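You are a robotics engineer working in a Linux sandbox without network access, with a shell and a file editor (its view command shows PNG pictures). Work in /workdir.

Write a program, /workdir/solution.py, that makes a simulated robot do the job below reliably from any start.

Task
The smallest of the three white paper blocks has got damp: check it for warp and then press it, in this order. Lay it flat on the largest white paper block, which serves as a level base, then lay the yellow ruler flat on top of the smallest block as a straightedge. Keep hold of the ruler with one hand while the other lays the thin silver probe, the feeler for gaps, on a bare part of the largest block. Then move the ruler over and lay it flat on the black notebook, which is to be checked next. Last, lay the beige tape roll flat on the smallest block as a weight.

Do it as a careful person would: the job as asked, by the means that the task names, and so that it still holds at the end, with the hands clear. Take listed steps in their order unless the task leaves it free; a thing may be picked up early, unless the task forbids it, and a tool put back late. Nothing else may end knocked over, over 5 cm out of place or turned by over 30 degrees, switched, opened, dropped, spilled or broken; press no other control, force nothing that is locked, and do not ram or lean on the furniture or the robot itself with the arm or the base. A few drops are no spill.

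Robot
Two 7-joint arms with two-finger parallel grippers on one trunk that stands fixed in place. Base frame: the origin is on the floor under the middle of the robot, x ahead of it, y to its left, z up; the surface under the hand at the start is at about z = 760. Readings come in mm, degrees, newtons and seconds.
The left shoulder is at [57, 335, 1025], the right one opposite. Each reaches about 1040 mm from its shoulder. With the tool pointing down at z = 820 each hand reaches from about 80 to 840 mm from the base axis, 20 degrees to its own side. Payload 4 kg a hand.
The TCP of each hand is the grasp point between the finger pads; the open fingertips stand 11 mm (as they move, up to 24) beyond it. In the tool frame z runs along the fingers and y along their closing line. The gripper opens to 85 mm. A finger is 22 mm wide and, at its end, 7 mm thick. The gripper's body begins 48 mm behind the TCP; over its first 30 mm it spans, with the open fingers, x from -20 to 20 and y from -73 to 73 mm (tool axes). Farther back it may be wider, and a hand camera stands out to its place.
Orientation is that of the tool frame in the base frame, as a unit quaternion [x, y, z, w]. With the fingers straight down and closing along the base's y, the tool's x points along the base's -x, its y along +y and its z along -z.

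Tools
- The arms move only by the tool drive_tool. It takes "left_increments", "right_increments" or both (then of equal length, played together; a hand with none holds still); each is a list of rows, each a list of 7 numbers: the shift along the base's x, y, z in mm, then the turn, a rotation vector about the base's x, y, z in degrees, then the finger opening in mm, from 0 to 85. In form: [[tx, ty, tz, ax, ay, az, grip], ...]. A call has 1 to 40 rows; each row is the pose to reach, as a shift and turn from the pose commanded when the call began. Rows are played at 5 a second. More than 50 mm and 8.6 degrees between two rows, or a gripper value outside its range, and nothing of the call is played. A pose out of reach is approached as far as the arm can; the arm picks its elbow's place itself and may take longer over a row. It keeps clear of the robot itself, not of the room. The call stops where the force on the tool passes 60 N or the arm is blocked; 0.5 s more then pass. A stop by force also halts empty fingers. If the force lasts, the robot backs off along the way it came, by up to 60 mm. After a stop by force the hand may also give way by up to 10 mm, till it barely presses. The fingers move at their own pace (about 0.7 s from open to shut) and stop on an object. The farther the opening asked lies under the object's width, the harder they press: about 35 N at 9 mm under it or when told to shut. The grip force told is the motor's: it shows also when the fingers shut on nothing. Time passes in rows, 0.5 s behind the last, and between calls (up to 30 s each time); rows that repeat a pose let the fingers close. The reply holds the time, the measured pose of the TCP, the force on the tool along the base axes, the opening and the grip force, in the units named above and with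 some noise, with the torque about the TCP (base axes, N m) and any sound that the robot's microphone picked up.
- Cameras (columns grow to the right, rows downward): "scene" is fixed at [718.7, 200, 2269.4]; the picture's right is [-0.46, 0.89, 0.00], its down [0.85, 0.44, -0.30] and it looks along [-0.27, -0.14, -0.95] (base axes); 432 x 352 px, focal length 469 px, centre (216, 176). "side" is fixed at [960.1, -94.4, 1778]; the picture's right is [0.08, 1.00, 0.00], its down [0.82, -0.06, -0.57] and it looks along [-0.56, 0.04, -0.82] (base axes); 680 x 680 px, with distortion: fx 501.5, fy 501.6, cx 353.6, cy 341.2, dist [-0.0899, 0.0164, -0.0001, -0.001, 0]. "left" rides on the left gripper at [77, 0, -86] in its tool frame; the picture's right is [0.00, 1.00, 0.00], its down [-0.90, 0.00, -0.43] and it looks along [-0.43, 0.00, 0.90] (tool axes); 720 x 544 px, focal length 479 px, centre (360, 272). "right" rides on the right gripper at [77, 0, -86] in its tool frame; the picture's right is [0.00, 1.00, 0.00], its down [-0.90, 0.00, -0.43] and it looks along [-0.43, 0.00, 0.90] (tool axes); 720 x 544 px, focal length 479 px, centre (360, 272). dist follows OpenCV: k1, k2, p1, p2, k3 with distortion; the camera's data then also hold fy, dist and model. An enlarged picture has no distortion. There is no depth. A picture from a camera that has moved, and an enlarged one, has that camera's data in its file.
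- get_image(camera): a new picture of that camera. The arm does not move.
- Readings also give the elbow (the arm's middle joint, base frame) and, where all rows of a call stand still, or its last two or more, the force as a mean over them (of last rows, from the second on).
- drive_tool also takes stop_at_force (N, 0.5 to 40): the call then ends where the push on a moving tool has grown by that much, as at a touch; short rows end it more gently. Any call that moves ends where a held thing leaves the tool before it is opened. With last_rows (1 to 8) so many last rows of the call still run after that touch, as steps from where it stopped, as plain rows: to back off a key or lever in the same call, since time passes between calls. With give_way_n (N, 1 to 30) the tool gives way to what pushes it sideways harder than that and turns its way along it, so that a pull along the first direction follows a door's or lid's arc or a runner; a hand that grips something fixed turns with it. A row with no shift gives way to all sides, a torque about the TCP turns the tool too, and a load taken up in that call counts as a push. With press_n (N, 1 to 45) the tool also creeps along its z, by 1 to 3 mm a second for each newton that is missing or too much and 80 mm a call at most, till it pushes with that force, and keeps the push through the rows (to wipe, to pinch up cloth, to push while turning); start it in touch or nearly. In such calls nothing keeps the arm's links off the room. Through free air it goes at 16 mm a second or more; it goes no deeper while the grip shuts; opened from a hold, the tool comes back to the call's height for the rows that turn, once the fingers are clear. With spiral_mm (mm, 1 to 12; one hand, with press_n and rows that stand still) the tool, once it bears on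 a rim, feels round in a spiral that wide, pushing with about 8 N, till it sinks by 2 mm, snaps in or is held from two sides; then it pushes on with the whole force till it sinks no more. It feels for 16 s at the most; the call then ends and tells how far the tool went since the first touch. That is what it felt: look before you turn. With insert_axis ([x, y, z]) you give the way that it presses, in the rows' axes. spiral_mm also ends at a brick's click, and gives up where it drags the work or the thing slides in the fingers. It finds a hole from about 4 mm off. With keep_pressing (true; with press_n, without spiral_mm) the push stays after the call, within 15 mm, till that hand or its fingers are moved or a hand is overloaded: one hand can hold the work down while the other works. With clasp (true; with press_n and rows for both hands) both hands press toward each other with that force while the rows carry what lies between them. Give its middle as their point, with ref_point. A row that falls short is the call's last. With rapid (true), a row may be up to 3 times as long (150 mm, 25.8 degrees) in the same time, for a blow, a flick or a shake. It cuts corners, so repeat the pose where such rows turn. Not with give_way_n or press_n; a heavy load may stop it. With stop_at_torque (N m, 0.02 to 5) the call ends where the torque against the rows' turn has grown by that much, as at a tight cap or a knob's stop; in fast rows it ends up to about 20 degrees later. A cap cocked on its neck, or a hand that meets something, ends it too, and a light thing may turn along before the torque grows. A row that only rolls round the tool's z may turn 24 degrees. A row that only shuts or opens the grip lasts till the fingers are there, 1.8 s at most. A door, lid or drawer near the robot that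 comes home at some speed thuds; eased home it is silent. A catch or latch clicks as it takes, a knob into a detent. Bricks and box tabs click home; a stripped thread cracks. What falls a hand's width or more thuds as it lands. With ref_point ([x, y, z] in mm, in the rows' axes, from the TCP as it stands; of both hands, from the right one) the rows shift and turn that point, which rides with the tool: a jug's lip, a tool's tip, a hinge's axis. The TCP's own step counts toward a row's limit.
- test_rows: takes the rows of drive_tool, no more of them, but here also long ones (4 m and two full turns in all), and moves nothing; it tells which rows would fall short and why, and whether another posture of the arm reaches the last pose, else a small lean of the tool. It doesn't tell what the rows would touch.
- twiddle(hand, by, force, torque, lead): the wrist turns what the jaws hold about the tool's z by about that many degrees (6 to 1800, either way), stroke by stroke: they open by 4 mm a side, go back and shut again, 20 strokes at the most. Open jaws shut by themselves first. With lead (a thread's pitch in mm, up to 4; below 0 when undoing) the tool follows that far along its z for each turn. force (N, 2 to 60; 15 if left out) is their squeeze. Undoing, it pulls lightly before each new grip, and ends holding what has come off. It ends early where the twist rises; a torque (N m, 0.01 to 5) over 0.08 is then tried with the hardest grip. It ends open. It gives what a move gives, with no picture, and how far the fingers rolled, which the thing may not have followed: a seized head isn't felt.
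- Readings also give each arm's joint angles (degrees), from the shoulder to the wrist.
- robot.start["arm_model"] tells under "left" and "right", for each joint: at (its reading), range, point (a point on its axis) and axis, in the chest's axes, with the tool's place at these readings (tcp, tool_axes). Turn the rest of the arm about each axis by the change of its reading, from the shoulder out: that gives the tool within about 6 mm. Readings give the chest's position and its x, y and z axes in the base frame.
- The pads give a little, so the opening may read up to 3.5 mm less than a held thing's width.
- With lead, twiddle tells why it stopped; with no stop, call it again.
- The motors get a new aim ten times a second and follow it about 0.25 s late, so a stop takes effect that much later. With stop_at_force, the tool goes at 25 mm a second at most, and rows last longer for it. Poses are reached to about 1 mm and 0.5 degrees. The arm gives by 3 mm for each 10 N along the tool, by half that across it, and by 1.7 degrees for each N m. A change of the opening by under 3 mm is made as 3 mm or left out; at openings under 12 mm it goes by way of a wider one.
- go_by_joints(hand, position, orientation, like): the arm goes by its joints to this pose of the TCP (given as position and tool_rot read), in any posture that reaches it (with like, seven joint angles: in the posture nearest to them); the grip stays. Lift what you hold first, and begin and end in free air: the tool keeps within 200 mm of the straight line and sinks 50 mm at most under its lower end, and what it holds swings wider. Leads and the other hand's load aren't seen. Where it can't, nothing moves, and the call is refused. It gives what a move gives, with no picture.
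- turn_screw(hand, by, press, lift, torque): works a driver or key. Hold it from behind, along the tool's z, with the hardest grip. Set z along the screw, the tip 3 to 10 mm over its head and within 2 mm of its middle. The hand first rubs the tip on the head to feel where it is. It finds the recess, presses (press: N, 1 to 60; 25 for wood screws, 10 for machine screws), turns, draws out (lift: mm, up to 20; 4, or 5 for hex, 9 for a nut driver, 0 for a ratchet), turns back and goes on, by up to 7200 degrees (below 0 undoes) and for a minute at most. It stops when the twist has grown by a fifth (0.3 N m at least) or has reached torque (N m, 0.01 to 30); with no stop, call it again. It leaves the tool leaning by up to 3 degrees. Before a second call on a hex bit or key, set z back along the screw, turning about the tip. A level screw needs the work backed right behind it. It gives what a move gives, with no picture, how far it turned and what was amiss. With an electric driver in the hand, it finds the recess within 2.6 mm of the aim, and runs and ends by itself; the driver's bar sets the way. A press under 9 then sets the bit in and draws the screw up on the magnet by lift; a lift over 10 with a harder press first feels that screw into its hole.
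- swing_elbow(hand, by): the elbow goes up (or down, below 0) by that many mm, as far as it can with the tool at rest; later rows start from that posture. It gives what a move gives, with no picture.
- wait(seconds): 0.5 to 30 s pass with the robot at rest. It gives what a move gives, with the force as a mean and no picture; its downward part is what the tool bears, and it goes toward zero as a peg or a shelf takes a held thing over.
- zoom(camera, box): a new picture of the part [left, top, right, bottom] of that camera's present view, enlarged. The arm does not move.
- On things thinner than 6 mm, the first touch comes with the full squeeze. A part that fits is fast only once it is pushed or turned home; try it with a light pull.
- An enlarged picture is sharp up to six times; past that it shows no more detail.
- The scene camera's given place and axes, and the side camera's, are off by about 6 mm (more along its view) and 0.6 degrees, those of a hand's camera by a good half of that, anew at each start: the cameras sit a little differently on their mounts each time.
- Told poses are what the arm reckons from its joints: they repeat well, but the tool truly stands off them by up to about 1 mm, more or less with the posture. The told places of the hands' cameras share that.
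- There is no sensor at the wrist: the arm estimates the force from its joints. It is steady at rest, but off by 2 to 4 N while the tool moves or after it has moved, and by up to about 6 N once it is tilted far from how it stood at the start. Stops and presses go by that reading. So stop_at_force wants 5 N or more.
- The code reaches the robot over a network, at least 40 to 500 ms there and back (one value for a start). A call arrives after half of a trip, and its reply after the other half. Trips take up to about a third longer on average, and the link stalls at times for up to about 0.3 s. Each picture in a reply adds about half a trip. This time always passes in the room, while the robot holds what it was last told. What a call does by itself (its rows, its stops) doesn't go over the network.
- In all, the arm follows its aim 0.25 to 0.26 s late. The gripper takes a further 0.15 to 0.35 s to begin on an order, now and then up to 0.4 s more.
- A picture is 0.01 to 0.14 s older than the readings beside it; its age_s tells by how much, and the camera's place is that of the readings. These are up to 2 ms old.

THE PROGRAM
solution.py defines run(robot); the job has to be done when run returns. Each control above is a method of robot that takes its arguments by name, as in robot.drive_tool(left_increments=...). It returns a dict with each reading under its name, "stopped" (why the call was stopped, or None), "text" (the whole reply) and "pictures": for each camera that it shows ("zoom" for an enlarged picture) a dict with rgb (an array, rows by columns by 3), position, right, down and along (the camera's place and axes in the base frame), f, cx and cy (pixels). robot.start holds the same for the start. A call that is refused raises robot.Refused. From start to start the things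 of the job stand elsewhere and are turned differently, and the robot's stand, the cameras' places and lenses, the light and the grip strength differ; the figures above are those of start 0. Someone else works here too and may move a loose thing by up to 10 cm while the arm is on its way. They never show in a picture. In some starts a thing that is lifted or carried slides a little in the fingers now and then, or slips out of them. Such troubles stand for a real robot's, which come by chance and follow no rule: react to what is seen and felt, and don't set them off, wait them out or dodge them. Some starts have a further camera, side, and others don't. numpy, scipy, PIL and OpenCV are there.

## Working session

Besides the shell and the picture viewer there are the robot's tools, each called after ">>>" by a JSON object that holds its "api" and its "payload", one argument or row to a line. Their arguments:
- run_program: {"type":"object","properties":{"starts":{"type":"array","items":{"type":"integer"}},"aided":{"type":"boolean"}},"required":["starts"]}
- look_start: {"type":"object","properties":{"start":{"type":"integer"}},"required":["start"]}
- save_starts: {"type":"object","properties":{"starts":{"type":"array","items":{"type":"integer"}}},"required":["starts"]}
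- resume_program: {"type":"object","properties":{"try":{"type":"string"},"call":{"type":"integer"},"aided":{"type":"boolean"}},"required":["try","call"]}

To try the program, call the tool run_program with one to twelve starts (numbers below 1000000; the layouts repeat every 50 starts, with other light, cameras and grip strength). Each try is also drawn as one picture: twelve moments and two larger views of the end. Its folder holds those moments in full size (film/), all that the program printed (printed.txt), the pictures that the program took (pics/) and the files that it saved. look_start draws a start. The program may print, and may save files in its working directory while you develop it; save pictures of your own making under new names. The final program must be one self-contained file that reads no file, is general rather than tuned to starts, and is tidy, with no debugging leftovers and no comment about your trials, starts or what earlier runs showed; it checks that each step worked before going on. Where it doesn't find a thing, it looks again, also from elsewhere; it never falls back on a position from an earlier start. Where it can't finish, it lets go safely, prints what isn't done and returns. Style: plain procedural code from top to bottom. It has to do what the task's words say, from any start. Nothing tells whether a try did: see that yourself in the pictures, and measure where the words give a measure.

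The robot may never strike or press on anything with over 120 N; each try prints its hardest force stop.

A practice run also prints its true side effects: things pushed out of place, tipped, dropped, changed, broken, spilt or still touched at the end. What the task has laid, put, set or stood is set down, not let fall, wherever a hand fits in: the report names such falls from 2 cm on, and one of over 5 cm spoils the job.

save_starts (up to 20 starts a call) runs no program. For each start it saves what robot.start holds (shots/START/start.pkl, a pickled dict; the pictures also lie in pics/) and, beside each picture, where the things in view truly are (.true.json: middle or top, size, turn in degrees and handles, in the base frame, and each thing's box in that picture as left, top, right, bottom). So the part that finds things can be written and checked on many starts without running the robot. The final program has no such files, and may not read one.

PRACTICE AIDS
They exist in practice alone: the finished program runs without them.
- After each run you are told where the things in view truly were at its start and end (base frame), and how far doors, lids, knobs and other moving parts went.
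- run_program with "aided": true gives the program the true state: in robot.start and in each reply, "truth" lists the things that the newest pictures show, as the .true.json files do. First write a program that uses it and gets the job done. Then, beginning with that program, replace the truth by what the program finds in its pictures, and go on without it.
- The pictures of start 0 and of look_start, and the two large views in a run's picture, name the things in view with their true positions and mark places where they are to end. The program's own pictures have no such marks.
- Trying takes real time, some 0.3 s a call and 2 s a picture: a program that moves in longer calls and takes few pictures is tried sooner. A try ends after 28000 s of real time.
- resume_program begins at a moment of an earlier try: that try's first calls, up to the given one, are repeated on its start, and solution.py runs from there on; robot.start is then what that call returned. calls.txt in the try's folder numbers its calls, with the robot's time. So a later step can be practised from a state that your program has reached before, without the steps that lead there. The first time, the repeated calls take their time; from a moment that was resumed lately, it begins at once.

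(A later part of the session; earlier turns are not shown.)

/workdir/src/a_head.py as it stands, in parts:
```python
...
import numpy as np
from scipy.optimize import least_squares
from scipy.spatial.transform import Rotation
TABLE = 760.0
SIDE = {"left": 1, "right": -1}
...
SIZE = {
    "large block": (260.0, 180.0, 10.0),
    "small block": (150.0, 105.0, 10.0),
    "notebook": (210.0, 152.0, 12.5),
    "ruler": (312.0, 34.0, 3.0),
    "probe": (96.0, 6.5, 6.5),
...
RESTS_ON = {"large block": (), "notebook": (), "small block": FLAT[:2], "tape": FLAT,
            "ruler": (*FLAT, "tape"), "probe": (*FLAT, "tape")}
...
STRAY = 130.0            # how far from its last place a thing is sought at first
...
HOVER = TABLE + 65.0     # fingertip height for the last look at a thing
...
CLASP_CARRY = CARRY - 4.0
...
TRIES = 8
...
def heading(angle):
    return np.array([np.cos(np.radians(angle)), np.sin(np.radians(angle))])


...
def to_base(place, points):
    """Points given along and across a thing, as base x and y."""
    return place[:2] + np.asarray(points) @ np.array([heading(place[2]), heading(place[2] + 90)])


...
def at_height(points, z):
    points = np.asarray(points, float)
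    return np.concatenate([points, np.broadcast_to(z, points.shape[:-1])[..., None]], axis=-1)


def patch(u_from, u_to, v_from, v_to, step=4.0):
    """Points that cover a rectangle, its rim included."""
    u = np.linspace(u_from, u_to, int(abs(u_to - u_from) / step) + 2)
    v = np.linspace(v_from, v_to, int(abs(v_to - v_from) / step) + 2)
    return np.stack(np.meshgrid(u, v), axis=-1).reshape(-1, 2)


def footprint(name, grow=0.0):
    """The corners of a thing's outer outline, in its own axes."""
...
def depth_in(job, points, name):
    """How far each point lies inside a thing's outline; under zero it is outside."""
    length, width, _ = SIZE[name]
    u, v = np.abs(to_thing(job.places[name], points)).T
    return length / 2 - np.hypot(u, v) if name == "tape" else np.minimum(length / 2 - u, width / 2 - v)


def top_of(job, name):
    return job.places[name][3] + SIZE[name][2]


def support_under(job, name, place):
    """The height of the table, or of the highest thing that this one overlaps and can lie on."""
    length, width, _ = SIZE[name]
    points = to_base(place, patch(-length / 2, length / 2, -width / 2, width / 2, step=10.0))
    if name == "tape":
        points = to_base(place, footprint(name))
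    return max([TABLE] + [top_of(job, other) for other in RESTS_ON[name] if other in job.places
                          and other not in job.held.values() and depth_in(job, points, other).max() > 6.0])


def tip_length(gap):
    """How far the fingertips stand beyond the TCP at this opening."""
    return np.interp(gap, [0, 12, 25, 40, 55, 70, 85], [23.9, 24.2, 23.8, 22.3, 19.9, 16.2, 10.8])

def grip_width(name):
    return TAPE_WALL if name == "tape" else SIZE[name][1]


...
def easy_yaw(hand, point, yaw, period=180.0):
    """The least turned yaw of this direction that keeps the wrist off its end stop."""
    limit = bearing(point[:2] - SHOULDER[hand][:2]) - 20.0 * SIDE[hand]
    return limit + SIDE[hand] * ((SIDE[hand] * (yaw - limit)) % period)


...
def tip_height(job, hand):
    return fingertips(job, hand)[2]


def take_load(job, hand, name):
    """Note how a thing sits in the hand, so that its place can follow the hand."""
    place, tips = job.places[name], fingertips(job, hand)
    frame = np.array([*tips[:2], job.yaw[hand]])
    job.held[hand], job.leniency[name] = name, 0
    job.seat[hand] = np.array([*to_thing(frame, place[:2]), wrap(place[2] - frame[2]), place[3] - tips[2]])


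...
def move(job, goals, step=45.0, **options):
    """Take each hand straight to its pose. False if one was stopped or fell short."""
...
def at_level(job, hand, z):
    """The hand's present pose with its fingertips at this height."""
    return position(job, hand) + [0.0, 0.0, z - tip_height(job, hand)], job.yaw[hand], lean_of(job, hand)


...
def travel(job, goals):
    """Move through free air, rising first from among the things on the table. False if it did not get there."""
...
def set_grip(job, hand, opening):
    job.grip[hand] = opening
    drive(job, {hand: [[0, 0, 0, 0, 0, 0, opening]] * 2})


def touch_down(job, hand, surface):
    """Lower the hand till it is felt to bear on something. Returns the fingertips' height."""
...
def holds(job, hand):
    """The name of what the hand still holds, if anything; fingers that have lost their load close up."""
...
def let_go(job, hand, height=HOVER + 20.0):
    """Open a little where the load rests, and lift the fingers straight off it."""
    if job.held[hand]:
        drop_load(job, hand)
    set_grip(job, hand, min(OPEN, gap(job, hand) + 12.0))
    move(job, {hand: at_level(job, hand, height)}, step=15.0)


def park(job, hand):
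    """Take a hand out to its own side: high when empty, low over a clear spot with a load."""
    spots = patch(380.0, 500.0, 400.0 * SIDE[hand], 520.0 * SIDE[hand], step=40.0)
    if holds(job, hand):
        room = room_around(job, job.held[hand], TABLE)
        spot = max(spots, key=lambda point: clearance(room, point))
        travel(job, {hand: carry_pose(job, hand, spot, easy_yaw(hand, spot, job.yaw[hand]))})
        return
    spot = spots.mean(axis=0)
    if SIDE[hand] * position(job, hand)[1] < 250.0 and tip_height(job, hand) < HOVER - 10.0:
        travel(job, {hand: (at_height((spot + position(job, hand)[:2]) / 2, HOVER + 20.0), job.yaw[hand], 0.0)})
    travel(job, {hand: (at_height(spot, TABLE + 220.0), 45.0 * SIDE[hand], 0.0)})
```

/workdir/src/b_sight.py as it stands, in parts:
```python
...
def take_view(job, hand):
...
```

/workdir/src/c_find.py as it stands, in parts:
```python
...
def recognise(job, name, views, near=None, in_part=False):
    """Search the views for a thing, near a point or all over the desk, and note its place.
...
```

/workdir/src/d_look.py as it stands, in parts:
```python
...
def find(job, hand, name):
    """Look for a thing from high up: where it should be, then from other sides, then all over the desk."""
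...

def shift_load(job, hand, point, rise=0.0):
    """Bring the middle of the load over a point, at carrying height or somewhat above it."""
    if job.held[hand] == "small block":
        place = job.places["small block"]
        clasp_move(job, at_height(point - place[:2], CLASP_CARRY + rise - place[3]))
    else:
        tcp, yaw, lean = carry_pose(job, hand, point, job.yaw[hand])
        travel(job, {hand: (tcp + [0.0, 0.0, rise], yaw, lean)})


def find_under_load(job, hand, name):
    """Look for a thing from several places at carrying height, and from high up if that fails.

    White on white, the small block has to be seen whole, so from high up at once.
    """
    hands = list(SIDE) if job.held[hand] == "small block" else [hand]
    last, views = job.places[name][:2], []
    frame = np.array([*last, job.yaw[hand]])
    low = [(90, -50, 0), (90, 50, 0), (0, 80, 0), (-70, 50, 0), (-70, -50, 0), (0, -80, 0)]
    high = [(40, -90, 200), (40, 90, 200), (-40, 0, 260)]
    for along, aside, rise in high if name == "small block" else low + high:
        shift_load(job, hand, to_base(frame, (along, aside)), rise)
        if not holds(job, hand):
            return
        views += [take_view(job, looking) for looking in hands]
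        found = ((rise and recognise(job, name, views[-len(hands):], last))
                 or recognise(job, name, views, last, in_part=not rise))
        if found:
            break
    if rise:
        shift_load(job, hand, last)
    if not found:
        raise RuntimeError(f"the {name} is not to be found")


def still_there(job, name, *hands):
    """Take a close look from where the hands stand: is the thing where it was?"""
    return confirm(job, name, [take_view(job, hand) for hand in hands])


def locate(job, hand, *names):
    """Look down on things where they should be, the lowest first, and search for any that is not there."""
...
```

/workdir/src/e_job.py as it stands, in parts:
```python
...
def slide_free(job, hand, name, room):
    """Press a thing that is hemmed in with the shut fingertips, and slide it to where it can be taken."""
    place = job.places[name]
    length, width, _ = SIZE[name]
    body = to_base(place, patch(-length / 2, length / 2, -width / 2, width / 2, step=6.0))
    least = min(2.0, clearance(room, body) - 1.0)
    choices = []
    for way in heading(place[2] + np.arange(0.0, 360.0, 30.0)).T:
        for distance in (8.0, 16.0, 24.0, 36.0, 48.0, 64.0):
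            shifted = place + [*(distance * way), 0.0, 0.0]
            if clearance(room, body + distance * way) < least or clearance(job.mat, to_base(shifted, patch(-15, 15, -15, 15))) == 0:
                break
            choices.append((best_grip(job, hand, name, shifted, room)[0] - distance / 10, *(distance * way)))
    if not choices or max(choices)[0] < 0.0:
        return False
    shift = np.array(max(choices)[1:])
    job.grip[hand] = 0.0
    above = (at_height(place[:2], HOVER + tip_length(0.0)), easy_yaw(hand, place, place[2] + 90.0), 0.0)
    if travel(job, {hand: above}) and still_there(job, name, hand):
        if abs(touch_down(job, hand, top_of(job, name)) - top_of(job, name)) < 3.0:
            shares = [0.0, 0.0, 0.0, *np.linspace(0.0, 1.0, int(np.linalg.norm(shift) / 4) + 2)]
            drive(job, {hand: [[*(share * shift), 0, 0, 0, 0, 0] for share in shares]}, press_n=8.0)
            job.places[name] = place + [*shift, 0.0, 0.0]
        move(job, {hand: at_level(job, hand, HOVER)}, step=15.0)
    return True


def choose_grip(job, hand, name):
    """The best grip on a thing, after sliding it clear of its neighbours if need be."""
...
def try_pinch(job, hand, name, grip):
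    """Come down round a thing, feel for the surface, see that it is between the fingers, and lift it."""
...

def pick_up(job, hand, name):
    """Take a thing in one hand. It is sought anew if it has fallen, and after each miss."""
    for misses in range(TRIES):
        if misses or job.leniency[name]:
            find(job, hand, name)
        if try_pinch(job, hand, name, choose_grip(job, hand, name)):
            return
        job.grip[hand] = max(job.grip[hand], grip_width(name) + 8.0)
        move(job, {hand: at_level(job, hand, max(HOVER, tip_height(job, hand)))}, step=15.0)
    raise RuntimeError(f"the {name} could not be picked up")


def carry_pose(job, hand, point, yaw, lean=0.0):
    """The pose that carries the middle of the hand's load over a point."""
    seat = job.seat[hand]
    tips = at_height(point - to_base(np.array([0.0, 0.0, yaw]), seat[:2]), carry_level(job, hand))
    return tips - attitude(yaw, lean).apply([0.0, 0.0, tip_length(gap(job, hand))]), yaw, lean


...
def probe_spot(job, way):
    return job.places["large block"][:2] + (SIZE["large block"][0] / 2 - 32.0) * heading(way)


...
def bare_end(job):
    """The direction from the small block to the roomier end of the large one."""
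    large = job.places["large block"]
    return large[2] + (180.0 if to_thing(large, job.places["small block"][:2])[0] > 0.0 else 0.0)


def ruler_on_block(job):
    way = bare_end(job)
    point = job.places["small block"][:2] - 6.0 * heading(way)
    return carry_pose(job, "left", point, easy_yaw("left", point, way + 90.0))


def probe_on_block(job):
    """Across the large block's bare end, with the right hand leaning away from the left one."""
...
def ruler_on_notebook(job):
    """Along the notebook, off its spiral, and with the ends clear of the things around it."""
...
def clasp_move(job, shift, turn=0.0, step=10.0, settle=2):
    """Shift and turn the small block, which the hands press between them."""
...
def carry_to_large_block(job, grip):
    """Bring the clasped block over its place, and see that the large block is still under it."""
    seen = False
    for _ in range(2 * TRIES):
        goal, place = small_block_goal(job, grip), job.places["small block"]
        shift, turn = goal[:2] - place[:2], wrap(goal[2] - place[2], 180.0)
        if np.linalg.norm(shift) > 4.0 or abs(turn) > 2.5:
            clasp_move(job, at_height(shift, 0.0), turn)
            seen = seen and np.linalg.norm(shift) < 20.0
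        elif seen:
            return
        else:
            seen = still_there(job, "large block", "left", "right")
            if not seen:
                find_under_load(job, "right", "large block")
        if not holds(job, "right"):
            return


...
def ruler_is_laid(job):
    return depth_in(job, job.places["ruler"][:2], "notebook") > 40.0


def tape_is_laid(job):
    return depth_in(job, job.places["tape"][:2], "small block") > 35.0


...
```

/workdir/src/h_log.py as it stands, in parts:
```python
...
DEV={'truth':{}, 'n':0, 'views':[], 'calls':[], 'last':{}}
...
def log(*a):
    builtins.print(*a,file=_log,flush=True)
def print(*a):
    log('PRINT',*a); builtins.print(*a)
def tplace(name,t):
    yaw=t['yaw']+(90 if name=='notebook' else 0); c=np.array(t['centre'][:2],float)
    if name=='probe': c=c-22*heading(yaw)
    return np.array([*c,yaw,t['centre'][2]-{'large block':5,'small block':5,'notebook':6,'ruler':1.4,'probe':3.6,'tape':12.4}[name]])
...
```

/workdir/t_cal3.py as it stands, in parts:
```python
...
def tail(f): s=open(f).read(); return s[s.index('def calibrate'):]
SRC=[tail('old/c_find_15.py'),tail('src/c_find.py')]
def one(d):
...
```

```bash
cd /workdir; export OMP_NUM_THREADS=1; python3 - <<'E'
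def sub(f,a,b):
    s=open(f).read(); assert s.count(a)==1,(f,a,s.count(a)); open(f,'w').write(s.replace(a,b))
def func(f,name,new):
    s=open(f).read(); i=s.index('def '+name+'('); j=s.find('\n\n\n',i); j=len(s) if j<0 else j
    open(f,'w').write(s[:i]+new.strip('\n')+s[j:])
A,B,C,D,E_='src/a_head.py','src/b_sight.py','src/c_find.py','src/d_look.py','src/e_job.py'
sub(A,'import least_squares','import least_squares, linprog')
func(A,'support_under','''
def support_under(job, name, place):
    """The height of the middle of a thing's underside, as it rests flat or askew on the table and on other things."""
    length, width, _ = SIZE[name]
    points = footprint(name) if name == "tape" else patch(-length / 2, length / 2, -width / 2, width / 2, step=6.0)
    heights = np.full(len(points), TABLE)
    for other in (set(RESTS_ON[name]) & set(job.places)) - set(job.held.values()):
        over = depth_in(job, to_base(place, points), other) > 3.0
        heights[over] = np.maximum(heights[over], top_of(job, other))
    if np.ptp(heights) == 0.0:
        return heights[0]
    return linprog([0.0, 0.0, 1.0], -at_height(points, 1.0), -heights, bounds=(None, None)).fun
''')
sub(A,'''job.held[hand], job.leniency[name] = name, 0
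''','''job.held[hand], job.leniency[name], job.snags = name, 0, []
''')
func(D,'shift_load','''
def shift_load(job, hand, point):
    """Bring the middle of the load over a point, at carrying height."""
    if job.held[hand] == "small block":
        place = job.places["small block"]
        clasp_move(job, at_height(point - place[:2], CLASP_CARRY - place[3]))
    else:
        travel(job, {hand: carry_pose(job, hand, point, job.yaw[hand])})
''')
func(D,'find_under_load','''
def find_under_load(job, hand, name):
    """Look for a thing from several places, without taking the load higher than it may fall."""
    hands = list(SIDE) if job.held[hand] == "small block" else [hand]
    last, views = job.places[name][:2], []
    frame = np.array([*last, job.yaw[hand]])
    for shift in ((90, -50), (90, 50), (0, 80), (-70, 50), (-70, -50), (0, -80), (0, 0)):
        shift_load(job, hand, to_base(frame, shift))
        if not holds(job, hand):
            break
        views += [take_view(job, looking) for looking in hands]
        if recognise(job, name, views, last, in_part=True):
            return True
    return False
''')
sub(E_,'''        if abs(touch_down(job, hand, top_of(job, name)) - top_of(job, name)) < 3.0:
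''','''        if -7.0 < touch_down(job, hand, top_of(job, name)) - top_of(job, name) < 10.0:
''')
func(E_,'pick_up','''
def pick_up(job, hand, name):
    """Take a thing in one hand. It is sought anew after a fall or a miss, and after two misses its neighbours too."""
    for misses in range(TRIES):
        for other in RESTS_ON[name]:
            if misses % 3 == 2 and depth_in(job, job.places[name][:2], other) > -STRAY:
                locate(job, hand, other)
        if misses or job.leniency[name]:
            find(job, hand, name)
        if try_pinch(job, hand, name, choose_grip(job, hand, name)):
            return
        job.grip[hand] = max(job.grip[hand], grip_width(name) + 8.0)
        move(job, {hand: at_level(job, hand, max(HOVER, tip_height(job, hand)))}, step=15.0)
    raise RuntimeError(f"the {name} could not be picked up")
''')
func(E_,'lay_on','''
def set_down(job, hand):
    """Lower the load, if there is one, on to whatever is under it, and let go."""
    if holds(job, hand):
        touch_down(job, hand, TABLE)
        holds(job, hand)
        let_go(job, hand)


def lay_on(job, hand, base, plan):
    """Carry the load to where plan says on the base and lower it till it rests, keeping the grip.

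    False if either hand lost its load on the way, or if this one had to set it down to go and look for the base.
    """
    name, loads = job.held[hand], list(job.held.values())
    for _ in range(3):
        arrived = travel(job, {hand: plan(job)})
        if [holds(job, other) for other in SIDE] != loads:
            return False
        if still_there(job, base, hand):
            expected = top_of(job, base) - job.seat[hand][3]
            sag = 22.0 if name == "tape" else 5.0
            rests = arrived and travel(job, {hand: plan(job)}) and -5.0 < touch_down(job, hand, expected) - expected < sag
            if [holds(job, other) for other in SIDE] != loads:
                return False
            if rests and still_there(job, base, hand):
                return True
        print(f"The {base} is not under the {name} as it should be.")
        if base == "notebook" and not find_under_load(job, hand, base):
            break
        job.leniency[base] += base != "notebook"
    set_down(job, hand)
    if base == "small block":
        locate(job, hand, "large block")
    find(job, hand, base)
    return False
''')
func(E_,'ruler_on_block','''
def ruler_on_block(job):
    """Across the small block, far enough from the probe's spot to leave room for the other hand."""
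    way, middle = bare_end(job), job.places["small block"][:2]
    point = middle - np.clip(142.0 - np.linalg.norm(middle - probe_spot(job, way)), 6.0, 25.0) * heading(way)
    return carry_pose(job, "left", point, easy_yaw("left", point, way + 90.0))
''')
sub(E_,'''            seen = still_there(job, "large block", "left", "right")
            if not seen:
                find_under_load(job, "right", "large block")
''','''            seen = still_there(job, "large block", "left", "right")
            if not seen and not find_under_load(job, "right", "large block"):
                return
''')
sub(E_,'''    return depth_in(job, job.places["ruler"][:2], "notebook") > 40.0''','''    return np.linalg.norm(job.places["ruler"][:2] - job.places["notebook"][:2]) < 45.0''')
sub(E_,'''    return depth_in(job, job.places["tape"][:2], "small block") > 35.0''','''    return np.linalg.norm(job.places["tape"][:2] - job.places["small block"][:2]) < 20.0''')
sub(E_,'''        if holds(job, hand):
            touch_down(job, hand, TABLE)
            let_go(job, hand)
    for hand in SIDE:
''','''        set_down(job, hand)
    for hand in SIDE:
''')
E
grep -h "confirm \(small block\|large block\|notebook\) False" runs/01[014]*/log.txt | cut -c1-170; grep -h "confirm small block True" runs/01[456]*/log.txt | grep "770.0\] ERR" | sed 's/.*seen/seen/' | awk '{print $4,$6,$2}' | sort -n | head -20
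```

```text
   confirm small block False [450.0, -165.0, 40.0, 760.0] ERR [12.0, -28.0, -1.0, 0.0] cpu 0.0 
   confirm large block False [415.7, 67.0, 175.4, 760.0] ERR [-19.3, 92.0, 1.4, 0.0] cpu 0.1 seen 0.22 agree 0.32 worst 0.00 pin 0 at [416.0, 69.0, 178.0, 760.0]
   confirm large block False [433.5, 41.9, 76.7, 760.0] ERR [-28.5, 53.9, 0.7, 0.0] cpu 0.1 seen 0.08 agree 0.30 worst 0.30 pin 0 at [433.0, 39.0, 76.0, 760.0]
   confirm small block False [466.2, -145.5, 110.7, 760.0] ERR [-5.8, -68.5, -0.3, 0.0] cpu 0.0 seen 1.00 agree 0.11 worst 0.00 pin 0 at [460.0, -148.0, 109.0, 760.0]
   confirm small block False [574.6, -177.1, 10.3, 760.0] ERR [-0.4, -2.1, 0.3, 0.0] cpu 0.1 seen 0.87 agree 0.78 worst 0.11 pin 1 at [573.0, -178.0, 10.0, 760.0]
   confirm small block False [508.2, -186.4, 13.7, 760.0] ERR [0.2, -1.4, -0.3, 0.0] cpu 0.1 seen 0.39 agree 0.73 worst 0.56 pin 1 at [509.0, -186.0, 14.0, 760.0]
   confirm small block False [508.5, -186.4, 13.7, 760.0] ERR [0.5, -1.4, -0.3, 0.0] cpu 0.1 seen 0.39 agree 0.75 worst 0.59 pin 1 at [509.0, -186.0, 14.0, 760.0]
   confirm small block False [508.3, -184.7, 14.1, 760.0] ERR [0.3, 0.3, 0.1, 0.0] cpu 0.1 seen 0.84 agree 0.79 worst 0.54 pin 1 at [508.0, -186.0, 14.0, 760.0]
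   confirm small block False [508.4, -186.1, 13.7, 760.0] ERR [0.4, -1.1, -0.3, 0.0] cpu 0.1 seen 0.39 agree 0.74 worst 0.57 pin 1 at [509.0, -186.0, 14.0, 760.0]
   confirm small block False [508.3, -186.3, 13.8, 760.0] ERR [0.3, -1.3, -0.2, 0.0] cpu 0.1 seen 0.39 agree 0.74 worst 0.57 pin 1 at [509.0, -186.0, 14.0, 760.0]
   confirm small block False [405.1, -248.9, 76.3, 760.0] ERR [0.1, -0.9, 0.3, 0.0] cpu 0.1 seen 1.00 agree 0.79 worst 0.68 pin 1 at [406.0, -249.0, 77.0, 760.0]
   confirm small block False [405.6, -247.9, 76.3, 760.0] ERR [0.6, 0.1, 0.3, 0.0] cpu 0.1 seen 1.00 agree 0.71 worst 0.52 pin 1 at [405.0, -249.0, 76.0, 760.0]
   confirm small block False [405.5, -248.1, 76.3, 760.0] ERR [0.5, -0.1, 0.3, 0.0] cpu 0.1 seen 1.00 agree 0.72 worst 0.54 pin 1 at [405.0, -249.0, 76.0, 760.0]
   confirm small block False [406.1, -248.6, 76.3, 760.0] ERR [1.1, -0.6, 0.3, 0.0] cpu 0.1 seen 1.00 agree 0.73 worst 0.54 pin 1 at [405.0, -249.0, 76.0, 760.0]
   confirm small block False [405.7, -249.0, 76.3, 760.0] ERR [0.7, -1.0, 0.3, 0.0] cpu 0.1 seen 1.00 agree 0.73 worst 0.54 pin 1 at [405.0, -249.0, 76.0, 760.0]
   confirm small block False [541.9, -319.8, 98.8, 760.0] ERR [-0.1, 0.2, -0.2, 0.0] cpu 0.1 seen 1.00 agree 0.64 worst 0.51 pin 1 at [545.0, -319.0, 102.0, 760.0]
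   confirm small block False [439.0, -207.3, 175.3, 760.0] ERR [-46.0, 51.7, 2.3, 0.0] cpu 0.1 seen 0.88 agree 0.41 worst 0.04 pin 1 at [438.0, -208.0, 177.0, 760.0]
   confirm notebook False [461.8, 358.8, 87.5, 760.0] ERR [3.8, -1.2, -0.5, 0.0] cpu 0.0 seen 0.15 agree 0.78 worst 0.55 pin 0 at [464.0, 359.0, 87.0, 760.0]
   confirm notebook False [445.9, 358.8, 87.5, 760.0] ERR [-12.1, -1.2, -0.5, 0.0] cpu 0.0 seen 0.30 agree 0.55 worst 0.22 pin 0 at [451.0, 359.0, 90.0, 760.0]
0.63 0.50 0.11
0.68 0.57 0.10
0.69 0.05 0.91
0.74 0.11 0.69
0.77 0.51 0.29
0.78 0.28 0.79
0.79 0.12 0.34
0.79 0.43 0.28
0.83 1.00 0.06
0.84 1.00 0.19
0.87 0.89 0.23
0.88 0.65 0.61
0.89 0.93 0.19
0.89 0.93 0.19
0.89 1.00 0.29
0.90 0.94 0.21
0.91 0.94 0.22
0.94 0.83 0.33
0.94 0.83 0.38
0.94 0.84 0.33
```

```bash
cd /workdir; export OMP_NUM_THREADS=1; python3 - <<'E'
def sub(f,a,b):
    s=open(f).read(); assert s.count(a)==1,(f,a,s.count(a)); open(f,'w').write(s.replace(a,b))
E_='src/e_job.py'
sub(E_,'''        if base == "notebook" and not find_under_load(job, hand, base):
            break
        job.leniency[base] += base != "notebook"
    set_down(job, hand)
''','''        if not (base == "notebook" and find_under_load(job, hand, base)):
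            break
    set_down(job, hand)
    park(job, "right" if hand == "left" else "left")
''')
E
cat > src/h_drop.py <<'E'

# ---- test: lose the ruler at random points of its usual ways and pick it up again
def check_for_warp(job):
    rng=np.random.default_rng(int(abs(DEV['t0']['ruler']['centre'][1])*7+job.now['time']*10))
    park(job,'right'); pick_up(job,'left','ruler'); home=carry_pose(job,'left',job.places['ruler'][:2],job.yaw['left'])
    for k in range(8):
        a=ruler_on_block(job); b=ruler_on_notebook(job) if k%2 else home; s=rng.uniform(0.08,0.8)
        travel(job,{'left':(a[0]*(1-s)+b[0]*s,a[1]*(1-s)+b[1]*s,0.0)})
        if holds(job,'left'):
            set_grip(job,'left',42.0); set_grip(job,'left',22.0); holds(job,'left')
        take_view(job,'left'); t=DEV['truth']['ruler']; t0=job.now['time']; n0=DEV['n']
        before={n:np.array(x['centre']) for n,x in DEV['truth'].items()}
        try: pick_up(job,'left','ruler')
        finally:
            log('PRINT DROP',k,t['centre'],t['yaw'],'tilt',t['tilt'],f"took {job.now['time']-t0:.0f}s",'seat',np.round(job.seat['left'],1),'err',np.round((job.places['ruler']-tplace('ruler',DEV['truth']['ruler']))[:2]),
                {n:np.round(np.array(x['centre'])-before[n]).tolist() for n,x in DEV['truth'].items() if n!='ruler' and n in before and np.linalg.norm(np.array(x['centre'])-before[n])>2})
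    raise RuntimeError('end of test')
E
cat > build.sh <<'E'
#!/bin/bash
# build.sh final|log|inject|drop|...
cd /workdir/src
cat a_head.py b_sight.py c_find.py d_look.py e_job.py > ../solution.py
[ "$1" != final ] && cat h_log.py >> ../solution.py
[ -f h_$1.py ] && [ "$1" != log ] && cat h_$1.py >> ../solution.py
python3 -m py_compile ../solution.py && wc -l ../solution.py
E
./build.sh drop
```

```text
1405 ../solution.py
```

>>> {"api": "run_program", "payload": {
  "starts": [54,61,69,72,73],
  "aided": true
}}

```text
start 54: the program ran to its end; ended at 291 s after 184 calls; force stops 0; side effects: none; picture: runs/017_start54/film.png
truly, at the start (base frame, mm): postcard block middle [508.0, -185.0, 765.0], turned -166.0 degrees; large paper block middle [530.0, 50.0, 765.0], turned -90.0 degrees; ruler middle [610.0, 350.0, 761.0], turned -90.0 degrees; stirring probe middle [654.0, -239.0, 764.0], turned -81.0 degrees; notebook middle [490.0, 370.0, 766.0], turned 0.0 degrees; masking tape middle [521.0, -464.0, 772.0], turned -143.0 degrees; quinacridone gold half pan middle [748.0, 210.0, 765.0], turned 12.0 degrees; quinacridone gold tube middle [734.0, 56.0, 766.0], turned 3.0 degrees; naphthol red half pan middle [758.0, 180.0, 765.0], turned -92.0 degrees; alizarin crimson half pan middle [758.0, 159.0, 765.0], turned -91.0 degrees; ultramarine blue half pan middle [757.0, 132.0, 765.0], turned -84.0 degrees; french ultramarine half pan middle [753.0, 108.0, 765.0], turned -84.0 degrees; quinacridone red half pan middle [766.0, 200.0, 765.0], turned -98.0 degrees; quinacridone burnt orange half pan middle [764.0, 225.0, 765.0], turned -55.0 degrees; sap green half pan middle [755.0, 88.0, 765.0], turned -92.0 degrees; leaf green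 half pan middle [755.0, 65.0, 765.0], turned -88.0 degrees
truly, at the end (base frame, mm): postcard block middle [524.0, 93.0, 775.0], turned 178.0 degrees; large paper block middle [530.0, 50.0, 765.0], turned -90.0 degrees; ruler middle [498.0, 299.0, 774.0], turned -115.0 degrees; stirring probe middle [654.0, -239.0, 764.0], turned -81.0 degrees; notebook middle [491.0, 370.0, 766.0], turned 0.0 degrees; masking tape middle [521.0, -464.0, 772.0], turned -143.0 degrees; sponge middle [715.0, 605.0, 776.0]; fine marker middle [734.0, -347.0, 765.0], turned -96.0 degrees; pencil middle [760.0, -420.0, 764.0], turned 6.0 degrees; watercolor block middle [761.0, 457.0, 765.0], turned -80.0 degrees; cerulean blue tube middle [734.0, -275.0, 768.0], turned -87.0 degrees; burnt sienna tube middle [728.0, -238.0, 768.0], turned -94.0 degrees; marker cap middle [784.0, -351.0, 765.0], turned -96.0 degrees; arylide yellow deep half pan middle [767.0, 267.0, 765.0], turned 4.0 degrees; cerulean blue tube cap middle [771.0, -273.0, 770.0], turned -87.0 degrees; burnt sienna tube cap middle [765.0, -240.0, 770.0], turned -94.0 degrees
truly, parts that move: palette tin lid turns from 0 (shut) to 182 (open) degrees: 182 at the start, 182 to 182 on the way, 182 at the end
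The ruler is not in the left hand.
The ruler is not in the left hand.
The ruler is not in the left hand.
The ruler is not in the left hand.
The ruler is not in the left hand.
The ruler is not in the left hand.
The ruler is not in the left hand.
The ruler is not in the left hand.
Stopped: end of test. Not done: hold the ruler on it and lay the probe; lay the ruler on the notebook; lay the tape on the small block.

start 61: the program ran to its end; ended at 287 s after 164 calls; force stops 0; side effects: none; picture: runs/017_start61/film.png
truly, at the start (base frame, mm): postcard block middle [440.0, -208.0, 765.0], turned 175.0 degrees; large paper block middle [474.0, 88.0, 765.0], turned -4.0 degrees; ruler middle [560.0, 350.0, 761.0], turned -90.0 degrees; stirring probe middle [584.0, -160.0, 764.0], turned -57.0 degrees; notebook middle [458.0, 360.0, 766.0], turned -2.0 degrees; masking tape middle [527.0, -448.0, 772.0], turned 30.0 degrees; quinacridone gold half pan middle [698.0, 210.0, 765.0], turned 12.0 degrees; naphthol red half pan middle [708.0, 180.0, 765.0], turned -92.0 degrees; alizarin crimson half pan middle [708.0, 159.0, 765.0], turned -91.0 degrees; quinacridone burnt orange half pan middle [714.0, 225.0, 765.0], turned -56.0 degrees; quinacridone red half pan middle [717.0, 199.0, 765.0], turned -98.0 degrees; ultramarine blue half pan middle [707.0, 132.0, 765.0], turned -84.0 degrees; burnt sienna tube middle [678.0, -238.0, 768.0], turned -94.0 degrees; french ultramarine half pan middle [703.0, 108.0, 765.0], turned -84.0 degrees; cerulean blue tube middle [684.0, -275.0, 768.0], turned -87.0 degrees; arylide yellow deep half pan middle [717.0, 266.0, 765.0], turned 4.0 degrees
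truly, at the end (base frame, mm): postcard block middle [517.0, 86.0, 775.0], turned 178.0 degrees; large paper block middle [474.0, 88.0, 765.0], turned -4.0 degrees; ruler middle [490.0, 221.0, 779.0], turned -93.0 degrees; stirring probe middle [584.0, -160.0, 764.0], turned -57.0 degrees; notebook middle [458.0, 360.0, 766.0], turned -2.0 degrees; masking tape middle [527.0, -448.0, 772.0], turned 30.0 degrees; watercolor block middle [695.0, 450.0, 765.0], turned -87.0 degrees; sponge middle [665.0, 605.0, 776.0]; fine marker middle [684.0, -347.0, 765.0], turned -96.0 degrees; pencil middle [710.0, -420.0, 764.0], turned 6.0 degrees; cerulean blue tube middle [684.0, -275.0, 768.0], turned -87.0 degrees; marker cap middle [734.0, -352.0, 765.0], turned -96.0 degrees; burnt sienna tube middle [678.0, -238.0, 768.0], turned -94.0 degrees; cerulean blue tube cap middle [721.0, -273.0, 770.0], turned -87.0 degrees; arylide yellow deep half pan middle [717.0, 266.0, 765.0], turned 4.0 degrees; burnt sienna tube cap middle [715.0, -240.0, 770.0], turned -94.0 degrees
truly, parts that move: palette tin lid turns from 0 (shut) to 182 (open) degrees: 182 at the start, 182 to 182 on the way, 182 at the end
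The ruler is not in the left hand.
The ruler is not in the left hand.
The ruler is not in the left hand.
The ruler is not in the left hand.
The ruler is not in the left hand.
The ruler is not in the left hand.
The ruler is not in the left hand.
The ruler is not in the left hand.
Stopped: end of test. Not done: hold the ruler on it and lay the probe; lay the ruler on the notebook; lay the tape on the small block.

start 69: the program ran to its end; ended at 263 s after 158 calls; force stops 0; side effects: none; picture: runs/017_start69/film.png
truly, at the start (base frame, mm): postcard block middle [420.0, -234.0, 765.0], turned -14.0 degrees; large paper block middle [471.0, -28.0, 765.0], turned -178.0 degrees; ruler middle [478.0, 155.0, 761.0], turned 3.0 degrees; stirring probe middle [575.0, -278.0, 764.0], turned 110.0 degrees; notebook middle [472.0, 455.0, 766.0], turned 88.0 degrees; masking tape middle [442.0, -584.0, 772.0], turned -30.0 degrees; quinacridone gold tube middle [684.0, 6.0, 766.0], turned 3.0 degrees; french ultramarine half pan middle [703.0, 58.0, 765.0], turned -84.0 degrees; sap green half pan middle [705.0, 38.0, 765.0], turned -92.0 degrees; ultramarine blue half pan middle [707.0, 82.0, 765.0], turned -84.0 degrees; burnt sienna tube middle [678.0, -288.0, 768.0], turned -94.0 degrees; leaf green half pan middle [705.0, 15.0, 765.0], turned -88.0 degrees; alizarin crimson half pan middle [708.0, 109.0, 765.0], turned -91.0 degrees; naphthol red half pan middle [708.0, 130.0, 765.0], turned -92.0 degrees; quinacridone gold half pan middle [698.0, 160.0, 765.0], turned 12.0 degrees; cerulean blue tube middle [684.0, -325.0, 768.0], turned -87.0 degrees
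truly, at the end (base frame, mm): postcard block middle [518.0, -27.0, 775.0], turned 2.0 degrees; large paper block middle [471.0, -28.0, 765.0], turned -178.0 degrees; ruler middle [485.0, 207.0, 761.0], turned 48.0 degrees; stirring probe middle [575.0, -278.0, 764.0], turned 110.0 degrees; notebook middle [472.0, 455.0, 766.0], turned 88.0 degrees; masking tape middle [442.0, -584.0, 772.0], turned -30.0 degrees; sponge middle [665.0, 555.0, 776.0]; fine marker middle [684.0, -397.0, 765.0], turned -96.0 degrees; watercolor block middle [695.0, 400.0, 765.0], turned -87.0 degrees; pencil middle [710.0, -470.0, 764.0], turned 6.0 degrees; cerulean blue tube middle [684.0, -325.0, 768.0], turned -87.0 degrees; burnt sienna tube middle [678.0, -288.0, 768.0], turned -94.0 degrees; marker cap middle [734.0, -402.0, 765.0], turned -96.0 degrees; cerulean blue tube cap middle [721.0, -323.0, 770.0], turned -87.0 degrees; burnt sienna tube cap middle [715.0, -290.0, 770.0], turned -94.0 degrees; round brush middle [793.0, 401.0, 764.0], turned 91.0 degrees
truly, parts that move: palette tin lid turns from 0 (shut) to 182 (open) degrees: 182 at the start, 182 to 182 on the way, 182 at the end
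The ruler is not in the left hand.
The ruler is not in the left hand.
The ruler is not in the left hand.
The ruler is not in the left hand.
The ruler is not in the left hand.
The ruler is not in the left hand.
The ruler is not in the left hand.
The ruler is not in the left hand.
Stopped: end of test. Not done: hold the ruler on it and lay the probe; lay the ruler on the notebook; lay the tape on the small block.

start 72: the program ran to its end; ended at 316 s after 194 calls; force stops 0; side effects: none; picture: runs/017_start72/film.png
truly, at the start (base frame, mm): postcard block middle [482.0, -247.0, 765.0], turned 95.0 degrees; large paper block middle [530.0, 50.0, 765.0], turned -90.0 degrees; ruler middle [610.0, 350.0, 761.0], turned -90.0 degrees; stirring probe middle [659.0, -134.0, 764.0], turned 77.0 degrees; notebook middle [541.0, 613.0, 766.0], turned -88.0 degrees; masking tape middle [484.0, -458.0, 772.0], turned -138.0 degrees; quinacridone gold half pan middle [748.0, 210.0, 765.0], turned 12.0 degrees; arylide yellow deep half pan middle [767.0, 266.0, 765.0], turned 4.0 degrees; quinacridone burnt orange half pan middle [764.0, 225.0, 765.0], turned -56.0 degrees; quinacridone red half pan middle [767.0, 199.0, 765.0], turned -98.0 degrees; naphthol red half pan middle [758.0, 180.0, 765.0], turned -92.0 degrees; alizarin crimson half pan middle [758.0, 159.0, 765.0], turned -91.0 degrees; watercolor block middle [745.0, 450.0, 765.0], turned -87.0 degrees; ultramarine blue half pan middle [757.0, 132.0, 765.0], turned -84.0 degrees; arylide yellow deep tube middle [824.0, 263.0, 768.0], turned -105.0 degrees; quinacridone burnt orange tube middle [817.0, 222.0, 768.0], turned -97.0 degrees
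truly, at the end (base frame, mm): postcard block middle [531.0, 90.0, 775.0], turned 91.0 degrees; large paper block middle [530.0, 50.0, 765.0], turned -90.0 degrees; ruler middle [508.0, 448.0, 761.0], turned -158.0 degrees; stirring probe middle [659.0, -134.0, 764.0], turned 77.0 degrees; notebook middle [541.0, 613.0, 766.0], turned -88.0 degrees; masking tape middle [484.0, -458.0, 772.0], turned -138.0 degrees; sponge middle [715.0, 605.0, 776.0]; watercolor block middle [747.0, 450.0, 765.0], turned -88.0 degrees; fine marker middle [734.0, -347.0, 765.0], turned -96.0 degrees; pencil middle [760.0, -420.0, 764.0], turned 6.0 degrees; cerulean blue tube middle [734.0, -275.0, 768.0], turned -87.0 degrees; burnt sienna tube middle [728.0, -238.0, 768.0], turned -94.0 degrees; marker cap middle [784.0, -352.0, 765.0], turned -96.0 degrees; cerulean blue tube cap middle [771.0, -273.0, 770.0], turned -87.0 degrees; arylide yellow deep half pan middle [767.0, 266.0, 765.0], turned 4.0 degrees; burnt sienna tube cap middle [765.0, -240.0, 770.0], turned -94.0 degrees
truly, parts that move: palette tin lid turns from 0 (shut) to 182 (open) degrees: 182 at the start, 182 to 182 on the way, 182 at the end
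The ruler is not in the left hand.
The ruler is not in the left hand.
The ruler is not in the left hand.
The ruler is not in the left hand.
The ruler is not in the left hand.
The ruler is not in the left hand.
The ruler is not in the left hand.
The ruler is not in the left hand.
Stopped: end of test. Not done: hold the ruler on it and lay the probe; lay the ruler on the notebook; lay the tape on the small block.

start 73: the program ran to its end; ended at 285 s after 196 calls; force stops 0; side effects: none; picture: runs/017_start73/film.png
truly, at the start (base frame, mm): postcard block middle [504.0, -194.0, 765.0], turned 66.0 degrees; large paper block middle [530.0, 50.0, 765.0], turned -90.0 degrees; ruler middle [610.0, 350.0, 761.0], turned -90.0 degrees; stirring probe middle [626.0, -178.0, 764.0], turned -67.0 degrees; notebook middle [483.0, 327.0, 766.0], turned 1.0 degrees; masking tape middle [495.0, -415.0, 772.0], turned -68.0 degrees; burnt sienna tube middle [728.0, -238.0, 768.0], turned -94.0 degrees; palette tin middle [730.0, -120.0, 767.0], turned -90.0 degrees; cerulean blue tube middle [734.0, -275.0, 768.0], turned -87.0 degrees; quinacridone gold half pan middle [748.0, 210.0, 765.0], turned 12.0 degrees; naphthol red half pan middle [758.0, 180.0, 765.0], turned -92.0 degrees; alizarin crimson half pan middle [758.0, 159.0, 765.0], turned -91.0 degrees; burnt sienna tube cap middle [765.0, -240.0, 770.0], turned -94.0 degrees; quinacridone burnt orange half pan middle [764.0, 225.0, 765.0], turned -56.0 degrees; ultramarine blue half pan middle [757.0, 132.0, 765.0], turned -84.0 degrees; quinacridone red half pan middle [767.0, 199.0, 765.0], turned -98.0 degrees
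truly, at the end (base frame, mm): postcard block middle [528.0, 94.0, 775.0], turned 90.0 degrees; large paper block middle [530.0, 50.0, 765.0], turned -90.0 degrees; ruler middle [517.0, 268.0, 779.0], turned -98.0 degrees; stirring probe middle [626.0, -178.0, 764.0], turned -67.0 degrees; notebook middle [517.0, 300.0, 766.0], turned 3.0 degrees; masking tape middle [495.0, -415.0, 772.0], turned -68.0 degrees; sponge middle [715.0, 605.0, 776.0]; watercolor block middle [749.0, 450.0, 765.0], turned -85.0 degrees; fine marker middle [734.0, -347.0, 765.0], turned -96.0 degrees; pencil middle [760.0, -420.0, 764.0], turned 6.0 degrees; cerulean blue tube middle [734.0, -275.0, 768.0], turned -87.0 degrees; burnt sienna tube middle [728.0, -238.0, 768.0], turned -94.0 degrees; marker cap middle [784.0, -352.0, 765.0], turned -96.0 degrees; arylide yellow deep half pan middle [767.0, 266.0, 765.0], turned 4.0 degrees; cerulean blue tube cap middle [771.0, -273.0, 770.0], turned -87.0 degrees; burnt sienna tube cap middle [765.0, -240.0, 770.0], turned -94.0 degrees
truly, parts that move: palette tin lid turns from 0 (shut) to 182 (open) degrees: 182 at the start, 182 to 182 on the way, 182 at the end
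The ruler is not in the left hand.
The ruler is not in the left hand.
The ruler is not in the left hand.
The ruler is not in the left hand.
The ruler is not in the left hand.
The ruler is not in the left hand.
The ruler is not in the left hand.
The ruler is not in the left hand.
The ruler is not in the left hand.
The ruler is not in the left hand.
Stopped: end of test. Not done: hold the ruler on it and lay the probe; lay the ruler on the notebook; lay the tape on the small block.
```

```bash
cd /workdir && ls && ls runs | tail -20 && grep DROP runs/017_*/log.txt | head -60
```

```text
__pycache__
base.py
build.sh
buildx.sh
common.py
dev.py
dist.py
old
pics
q.py
runs
shots
slide.py
solution.py
src
start0
summ.py
t_bundle.py
t_cal.py
t_cal2.py
t_cal3.py
t_cand.py
t_conf.py
t_dbg.py
t_one.py
t_pick.py
t_pp.py
t_pp2.py
t_side.py
t_survey.py
t_tmp.py
v
vv.py
015_start65
015_start66
015_start67
015_start68
015_start69
015_start70
015_start71
016_start59
016_start66
016_start68
016_start69
016_start70
016_start72
016_start73
016_start74
017_start54
017_start61
017_start69
017_start72
017_start73
runs/017_start54/log.txt:PRINT DROP 0 [574.0, 238.0, 773.0] -130.0 tilt 5 took 15s seat [-0.5  0.  -0.  -0.2] err [-4. -4.] {}
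runs/017_start54/log.txt:PRINT DROP 1 [514.0, 212.0, 778.0] -144.0 tilt 4 took 13s seat [0.2 0.  0.  1.3] err [-3. -3.] {}
runs/017_start54/log.txt:PRINT DROP 2 [579.0, 255.0, 774.0] -123.0 tilt 5 took 37s seat [-0.8  0.   0.  -0.3] err [-1. -2.] {}
runs/017_start54/log.txt:PRINT DROP 3 [515.0, 181.0, 776.0] -155.0 tilt 10 took 13s seat [-24.2   0.   -0.    0.1] err [-10.  -5.] {}
runs/017_start54/log.txt:PRINT DROP 4 [542.0, 130.0, 781.0] -168.0 tilt 0 took 12s seat [-1.3  0.  -0.   0.2] err [-5. -1.] {'postcard block': [1.0, -3.0, 0.0]}
runs/017_start54/log.txt:PRINT DROP 5 [521.0, 146.0, 781.0] -165.0 tilt 15 took 54s seat [-25.    0.   -0.   -0.1] err [-4. -0.] {}
runs/017_start54/log.txt:PRINT DROP 6 [551.0, 173.0, 777.0] -151.0 tilt 9 took 13s seat [-24.7   0.    0.   -0.2] err [-9. -4.] {}
runs/017_start54/log.txt:PRINT DROP 7 [498.0, 299.0, 774.0] -115.0 tilt 0 took 13s seat [ 0.3  0.  -0.  -0.1] err [-1. -1.] {}
runs/017_start61/log.txt:PRINT DROP 0 [569.0, 257.0, 773.0] -91.0 tilt 4 took 17s seat [24.7  0.   0.  -0.1] err [-0. -4.] {}
runs/017_start61/log.txt:PRINT DROP 1 [485.0, 248.0, 779.0] -93.0 tilt 2 took 16s seat [ 0.7  0.  -0.  -0.2] err [ 0. -2.] {}
runs/017_start61/log.txt:PRINT DROP 2 [549.0, 192.0, 776.0] -92.0 tilt 5 took 18s seat [ 0.9  0.  -0.   0.2] err [ 0. -6.] {}
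runs/017_start61/log.txt:PRINT DROP 3 [479.0, 279.0, 778.0] -92.0 tilt 1 took 16s seat [1.2 0.  0.  0. ] err [-0. -1.] {}
runs/017_start61/log.txt:PRINT DROP 4 [530.0, 132.0, 781.0] -93.0 tilt 0 took 16s seat [0.9 0.  0.  0.1] err [0. 1.] {'postcard block': [6.0, -1.0, 0.0]}
runs/017_start61/log.txt:PRINT DROP 5 [491.0, 212.0, 779.0] -93.0 tilt 2 took 19s seat [ 0.1  0.  -0.  -0. ] err [-0. -2.] {}
runs/017_start61/log.txt:PRINT DROP 6 [557.0, 220.0, 775.0] -91.0 tilt 5 took 17s seat [ 0.7  0.  -0.   0.1] err [-0. -4.] {}
runs/017_start61/log.txt:PRINT DROP 7 [490.0, 220.0, 779.0] -93.0 tilt 2 took 17s seat [-0.   0.  -0.  -0.1] err [-0. -2.] {}
runs/017_start69/log.txt:PRINT DROP 0 [487.0, 109.0, 768.0] 24.0 tilt 5 took 15s seat [-0.4  0.  -0.  -0. ] err [1. 0.] {}
runs/017_start69/log.txt:PRINT DROP 1 [511.0, 21.0, 781.0] 83.0 tilt 0 took 17s seat [-0.3  0.   0.  -0.2] err [-0.  0.] {}
runs/017_start69/log.txt:PRINT DROP 2 [511.0, 9.0, 781.0] 76.0 tilt 0 took 17s seat [ 0.3  0.   0.  -0.1] err [-0.  1.] {}
runs/017_start69/log.txt:PRINT DROP 3 [485.0, 203.0, 761.0] 48.0 tilt 0 took 16s seat [-0.1  0.   0.  -0.1] err [0. 1.] {}
runs/017_start69/log.txt:PRINT DROP 4 [512.0, 4.0, 781.0] 79.0 tilt 0 took 17s seat [ 0.6  0.   0.  -0.1] err [-0.  1.] {}
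runs/017_start69/log.txt:PRINT DROP 5 [476.0, 297.0, 761.0] 25.0 tilt 0 took 15s seat [-0.9  0.  -0.   0.1] err [1. 0.] {}
runs/017_start69/log.txt:PRINT DROP 6 [510.0, 16.0, 781.0] 72.0 tilt 0 took 16s seat [ 1.4  0.   0.  -0.2] err [1. 1.] {'postcard block': [6.0, -3.0, 0.0]}
runs/017_start69/log.txt:PRINT DROP 7 [484.0, 207.0, 761.0] 48.0 tilt 0 took 16s seat [ 0.   0.  -0.  -0.2] err [1. 1.] {}
runs/017_start72/log.txt:PRINT DROP 0 [576.0, 238.0, 774.0] -131.0 tilt 6 took 14s seat [-0.7  0.   0.   0. ] err [0. 0.] {}
runs/017_start72/log.txt:PRINT DROP 1 [518.0, 509.0, 769.0] -169.0 tilt 12 took 33s seat [-0.4  0.  -0.   0.1] err [-0. -0.] {}
runs/017_start72/log.txt:PRINT DROP 2 [558.0, 184.0, 778.0] -151.0 tilt 11 took 33s seat [-13.3   0.   -0.    0.3] err [1. 0.] {}
runs/017_start72/log.txt:PRINT DROP 3 [524.0, 260.0, 761.0] -171.0 tilt 0 took 14s seat [-1.7  0.  -0.   0. ] err [0. 1.] {}
runs/017_start72/log.txt:PRINT DROP 4 [594.0, 294.0, 772.0] -109.0 tilt 4 took 15s seat [-0.5  0.   0.   0.2] err [ 0. -1.] {}
runs/017_start72/log.txt:PRINT DROP 5 [521.0, 506.0, 769.0] -166.0 tilt 10 took 31s seat [-1.   0.  -0.  -0.5] err [6. 1.] {}
runs/017_start72/log.txt:PRINT DROP 6 [566.0, 214.0, 776.0] -139.0 tilt 7 took 14s seat [-0.5  0.   0.   1.5] err [-5. -4.] {}
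runs/017_start72/log.txt:PRINT DROP 7 [509.0, 449.0, 761.0] -158.0 tilt 0 took 14s seat [-0.9  0.  -0.   0. ] err [-1. -0.] {}
runs/017_start73/log.txt:PRINT DROP 0 [558.0, 191.0, 778.0] -149.0 tilt 10 took 12s seat [-25.    0.    0.   -0.3] err [ 1. -0.] {'notebook': [4.0, -5.0, 0.0]}
runs/017_start73/log.txt:PRINT DROP 1 [495.0, 255.0, 774.0] -130.0 tilt 0 took 13s seat [-0.6  0.  -0.   0. ] err [-0.  1.] {'notebook': [2.0, -2.0, 0.0]}
runs/017_start73/log.txt:PRINT DROP 2 [567.0, 216.0, 777.0] -137.0 tilt 6 took 13s seat [-1.   0.   0.  -0.4] err [-7. -6.] {'notebook': [4.0, -3.0, 0.0]}
runs/017_start73/log.txt:PRINT DROP 3 [522.0, 184.0, 780.0] -155.0 tilt 7 took 32s seat [-1.   0.  -0.  -0.1] err [ 1. -0.] {'notebook': [4.0, -5.0, 0.0]}
runs/017_start73/log.txt:PRINT DROP 4 [575.0, 246.0, 776.0] -125.0 tilt 6 took 47s seat [-0.9  0.   0.   0.2] err [-1. -0.] {'notebook': [14.0, -8.0, 0.0]}
runs/017_start73/log.txt:PRINT DROP 5 [522.0, 192.0, 780.0] -135.0 tilt 3 took 13s seat [-24.8   0.    0.   -0.1] err [-1. -2.] {'notebook': [2.0, -2.0, 0.0]}
runs/017_start73/log.txt:PRINT DROP 6 [580.0, 244.0, 777.0] -120.0 tilt 8 took 13s seat [-0.5  0.   0.   0. ] err [-0. -0.] {'notebook': [4.0, -2.0, 0.0]}
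runs/017_start73/log.txt:PRINT DROP 7 [517.0, 268.0, 779.0] -98.0 tilt 2 took 15s seat [-0.3  0.   0.  -0.1] err [-0. -1.] {}
```

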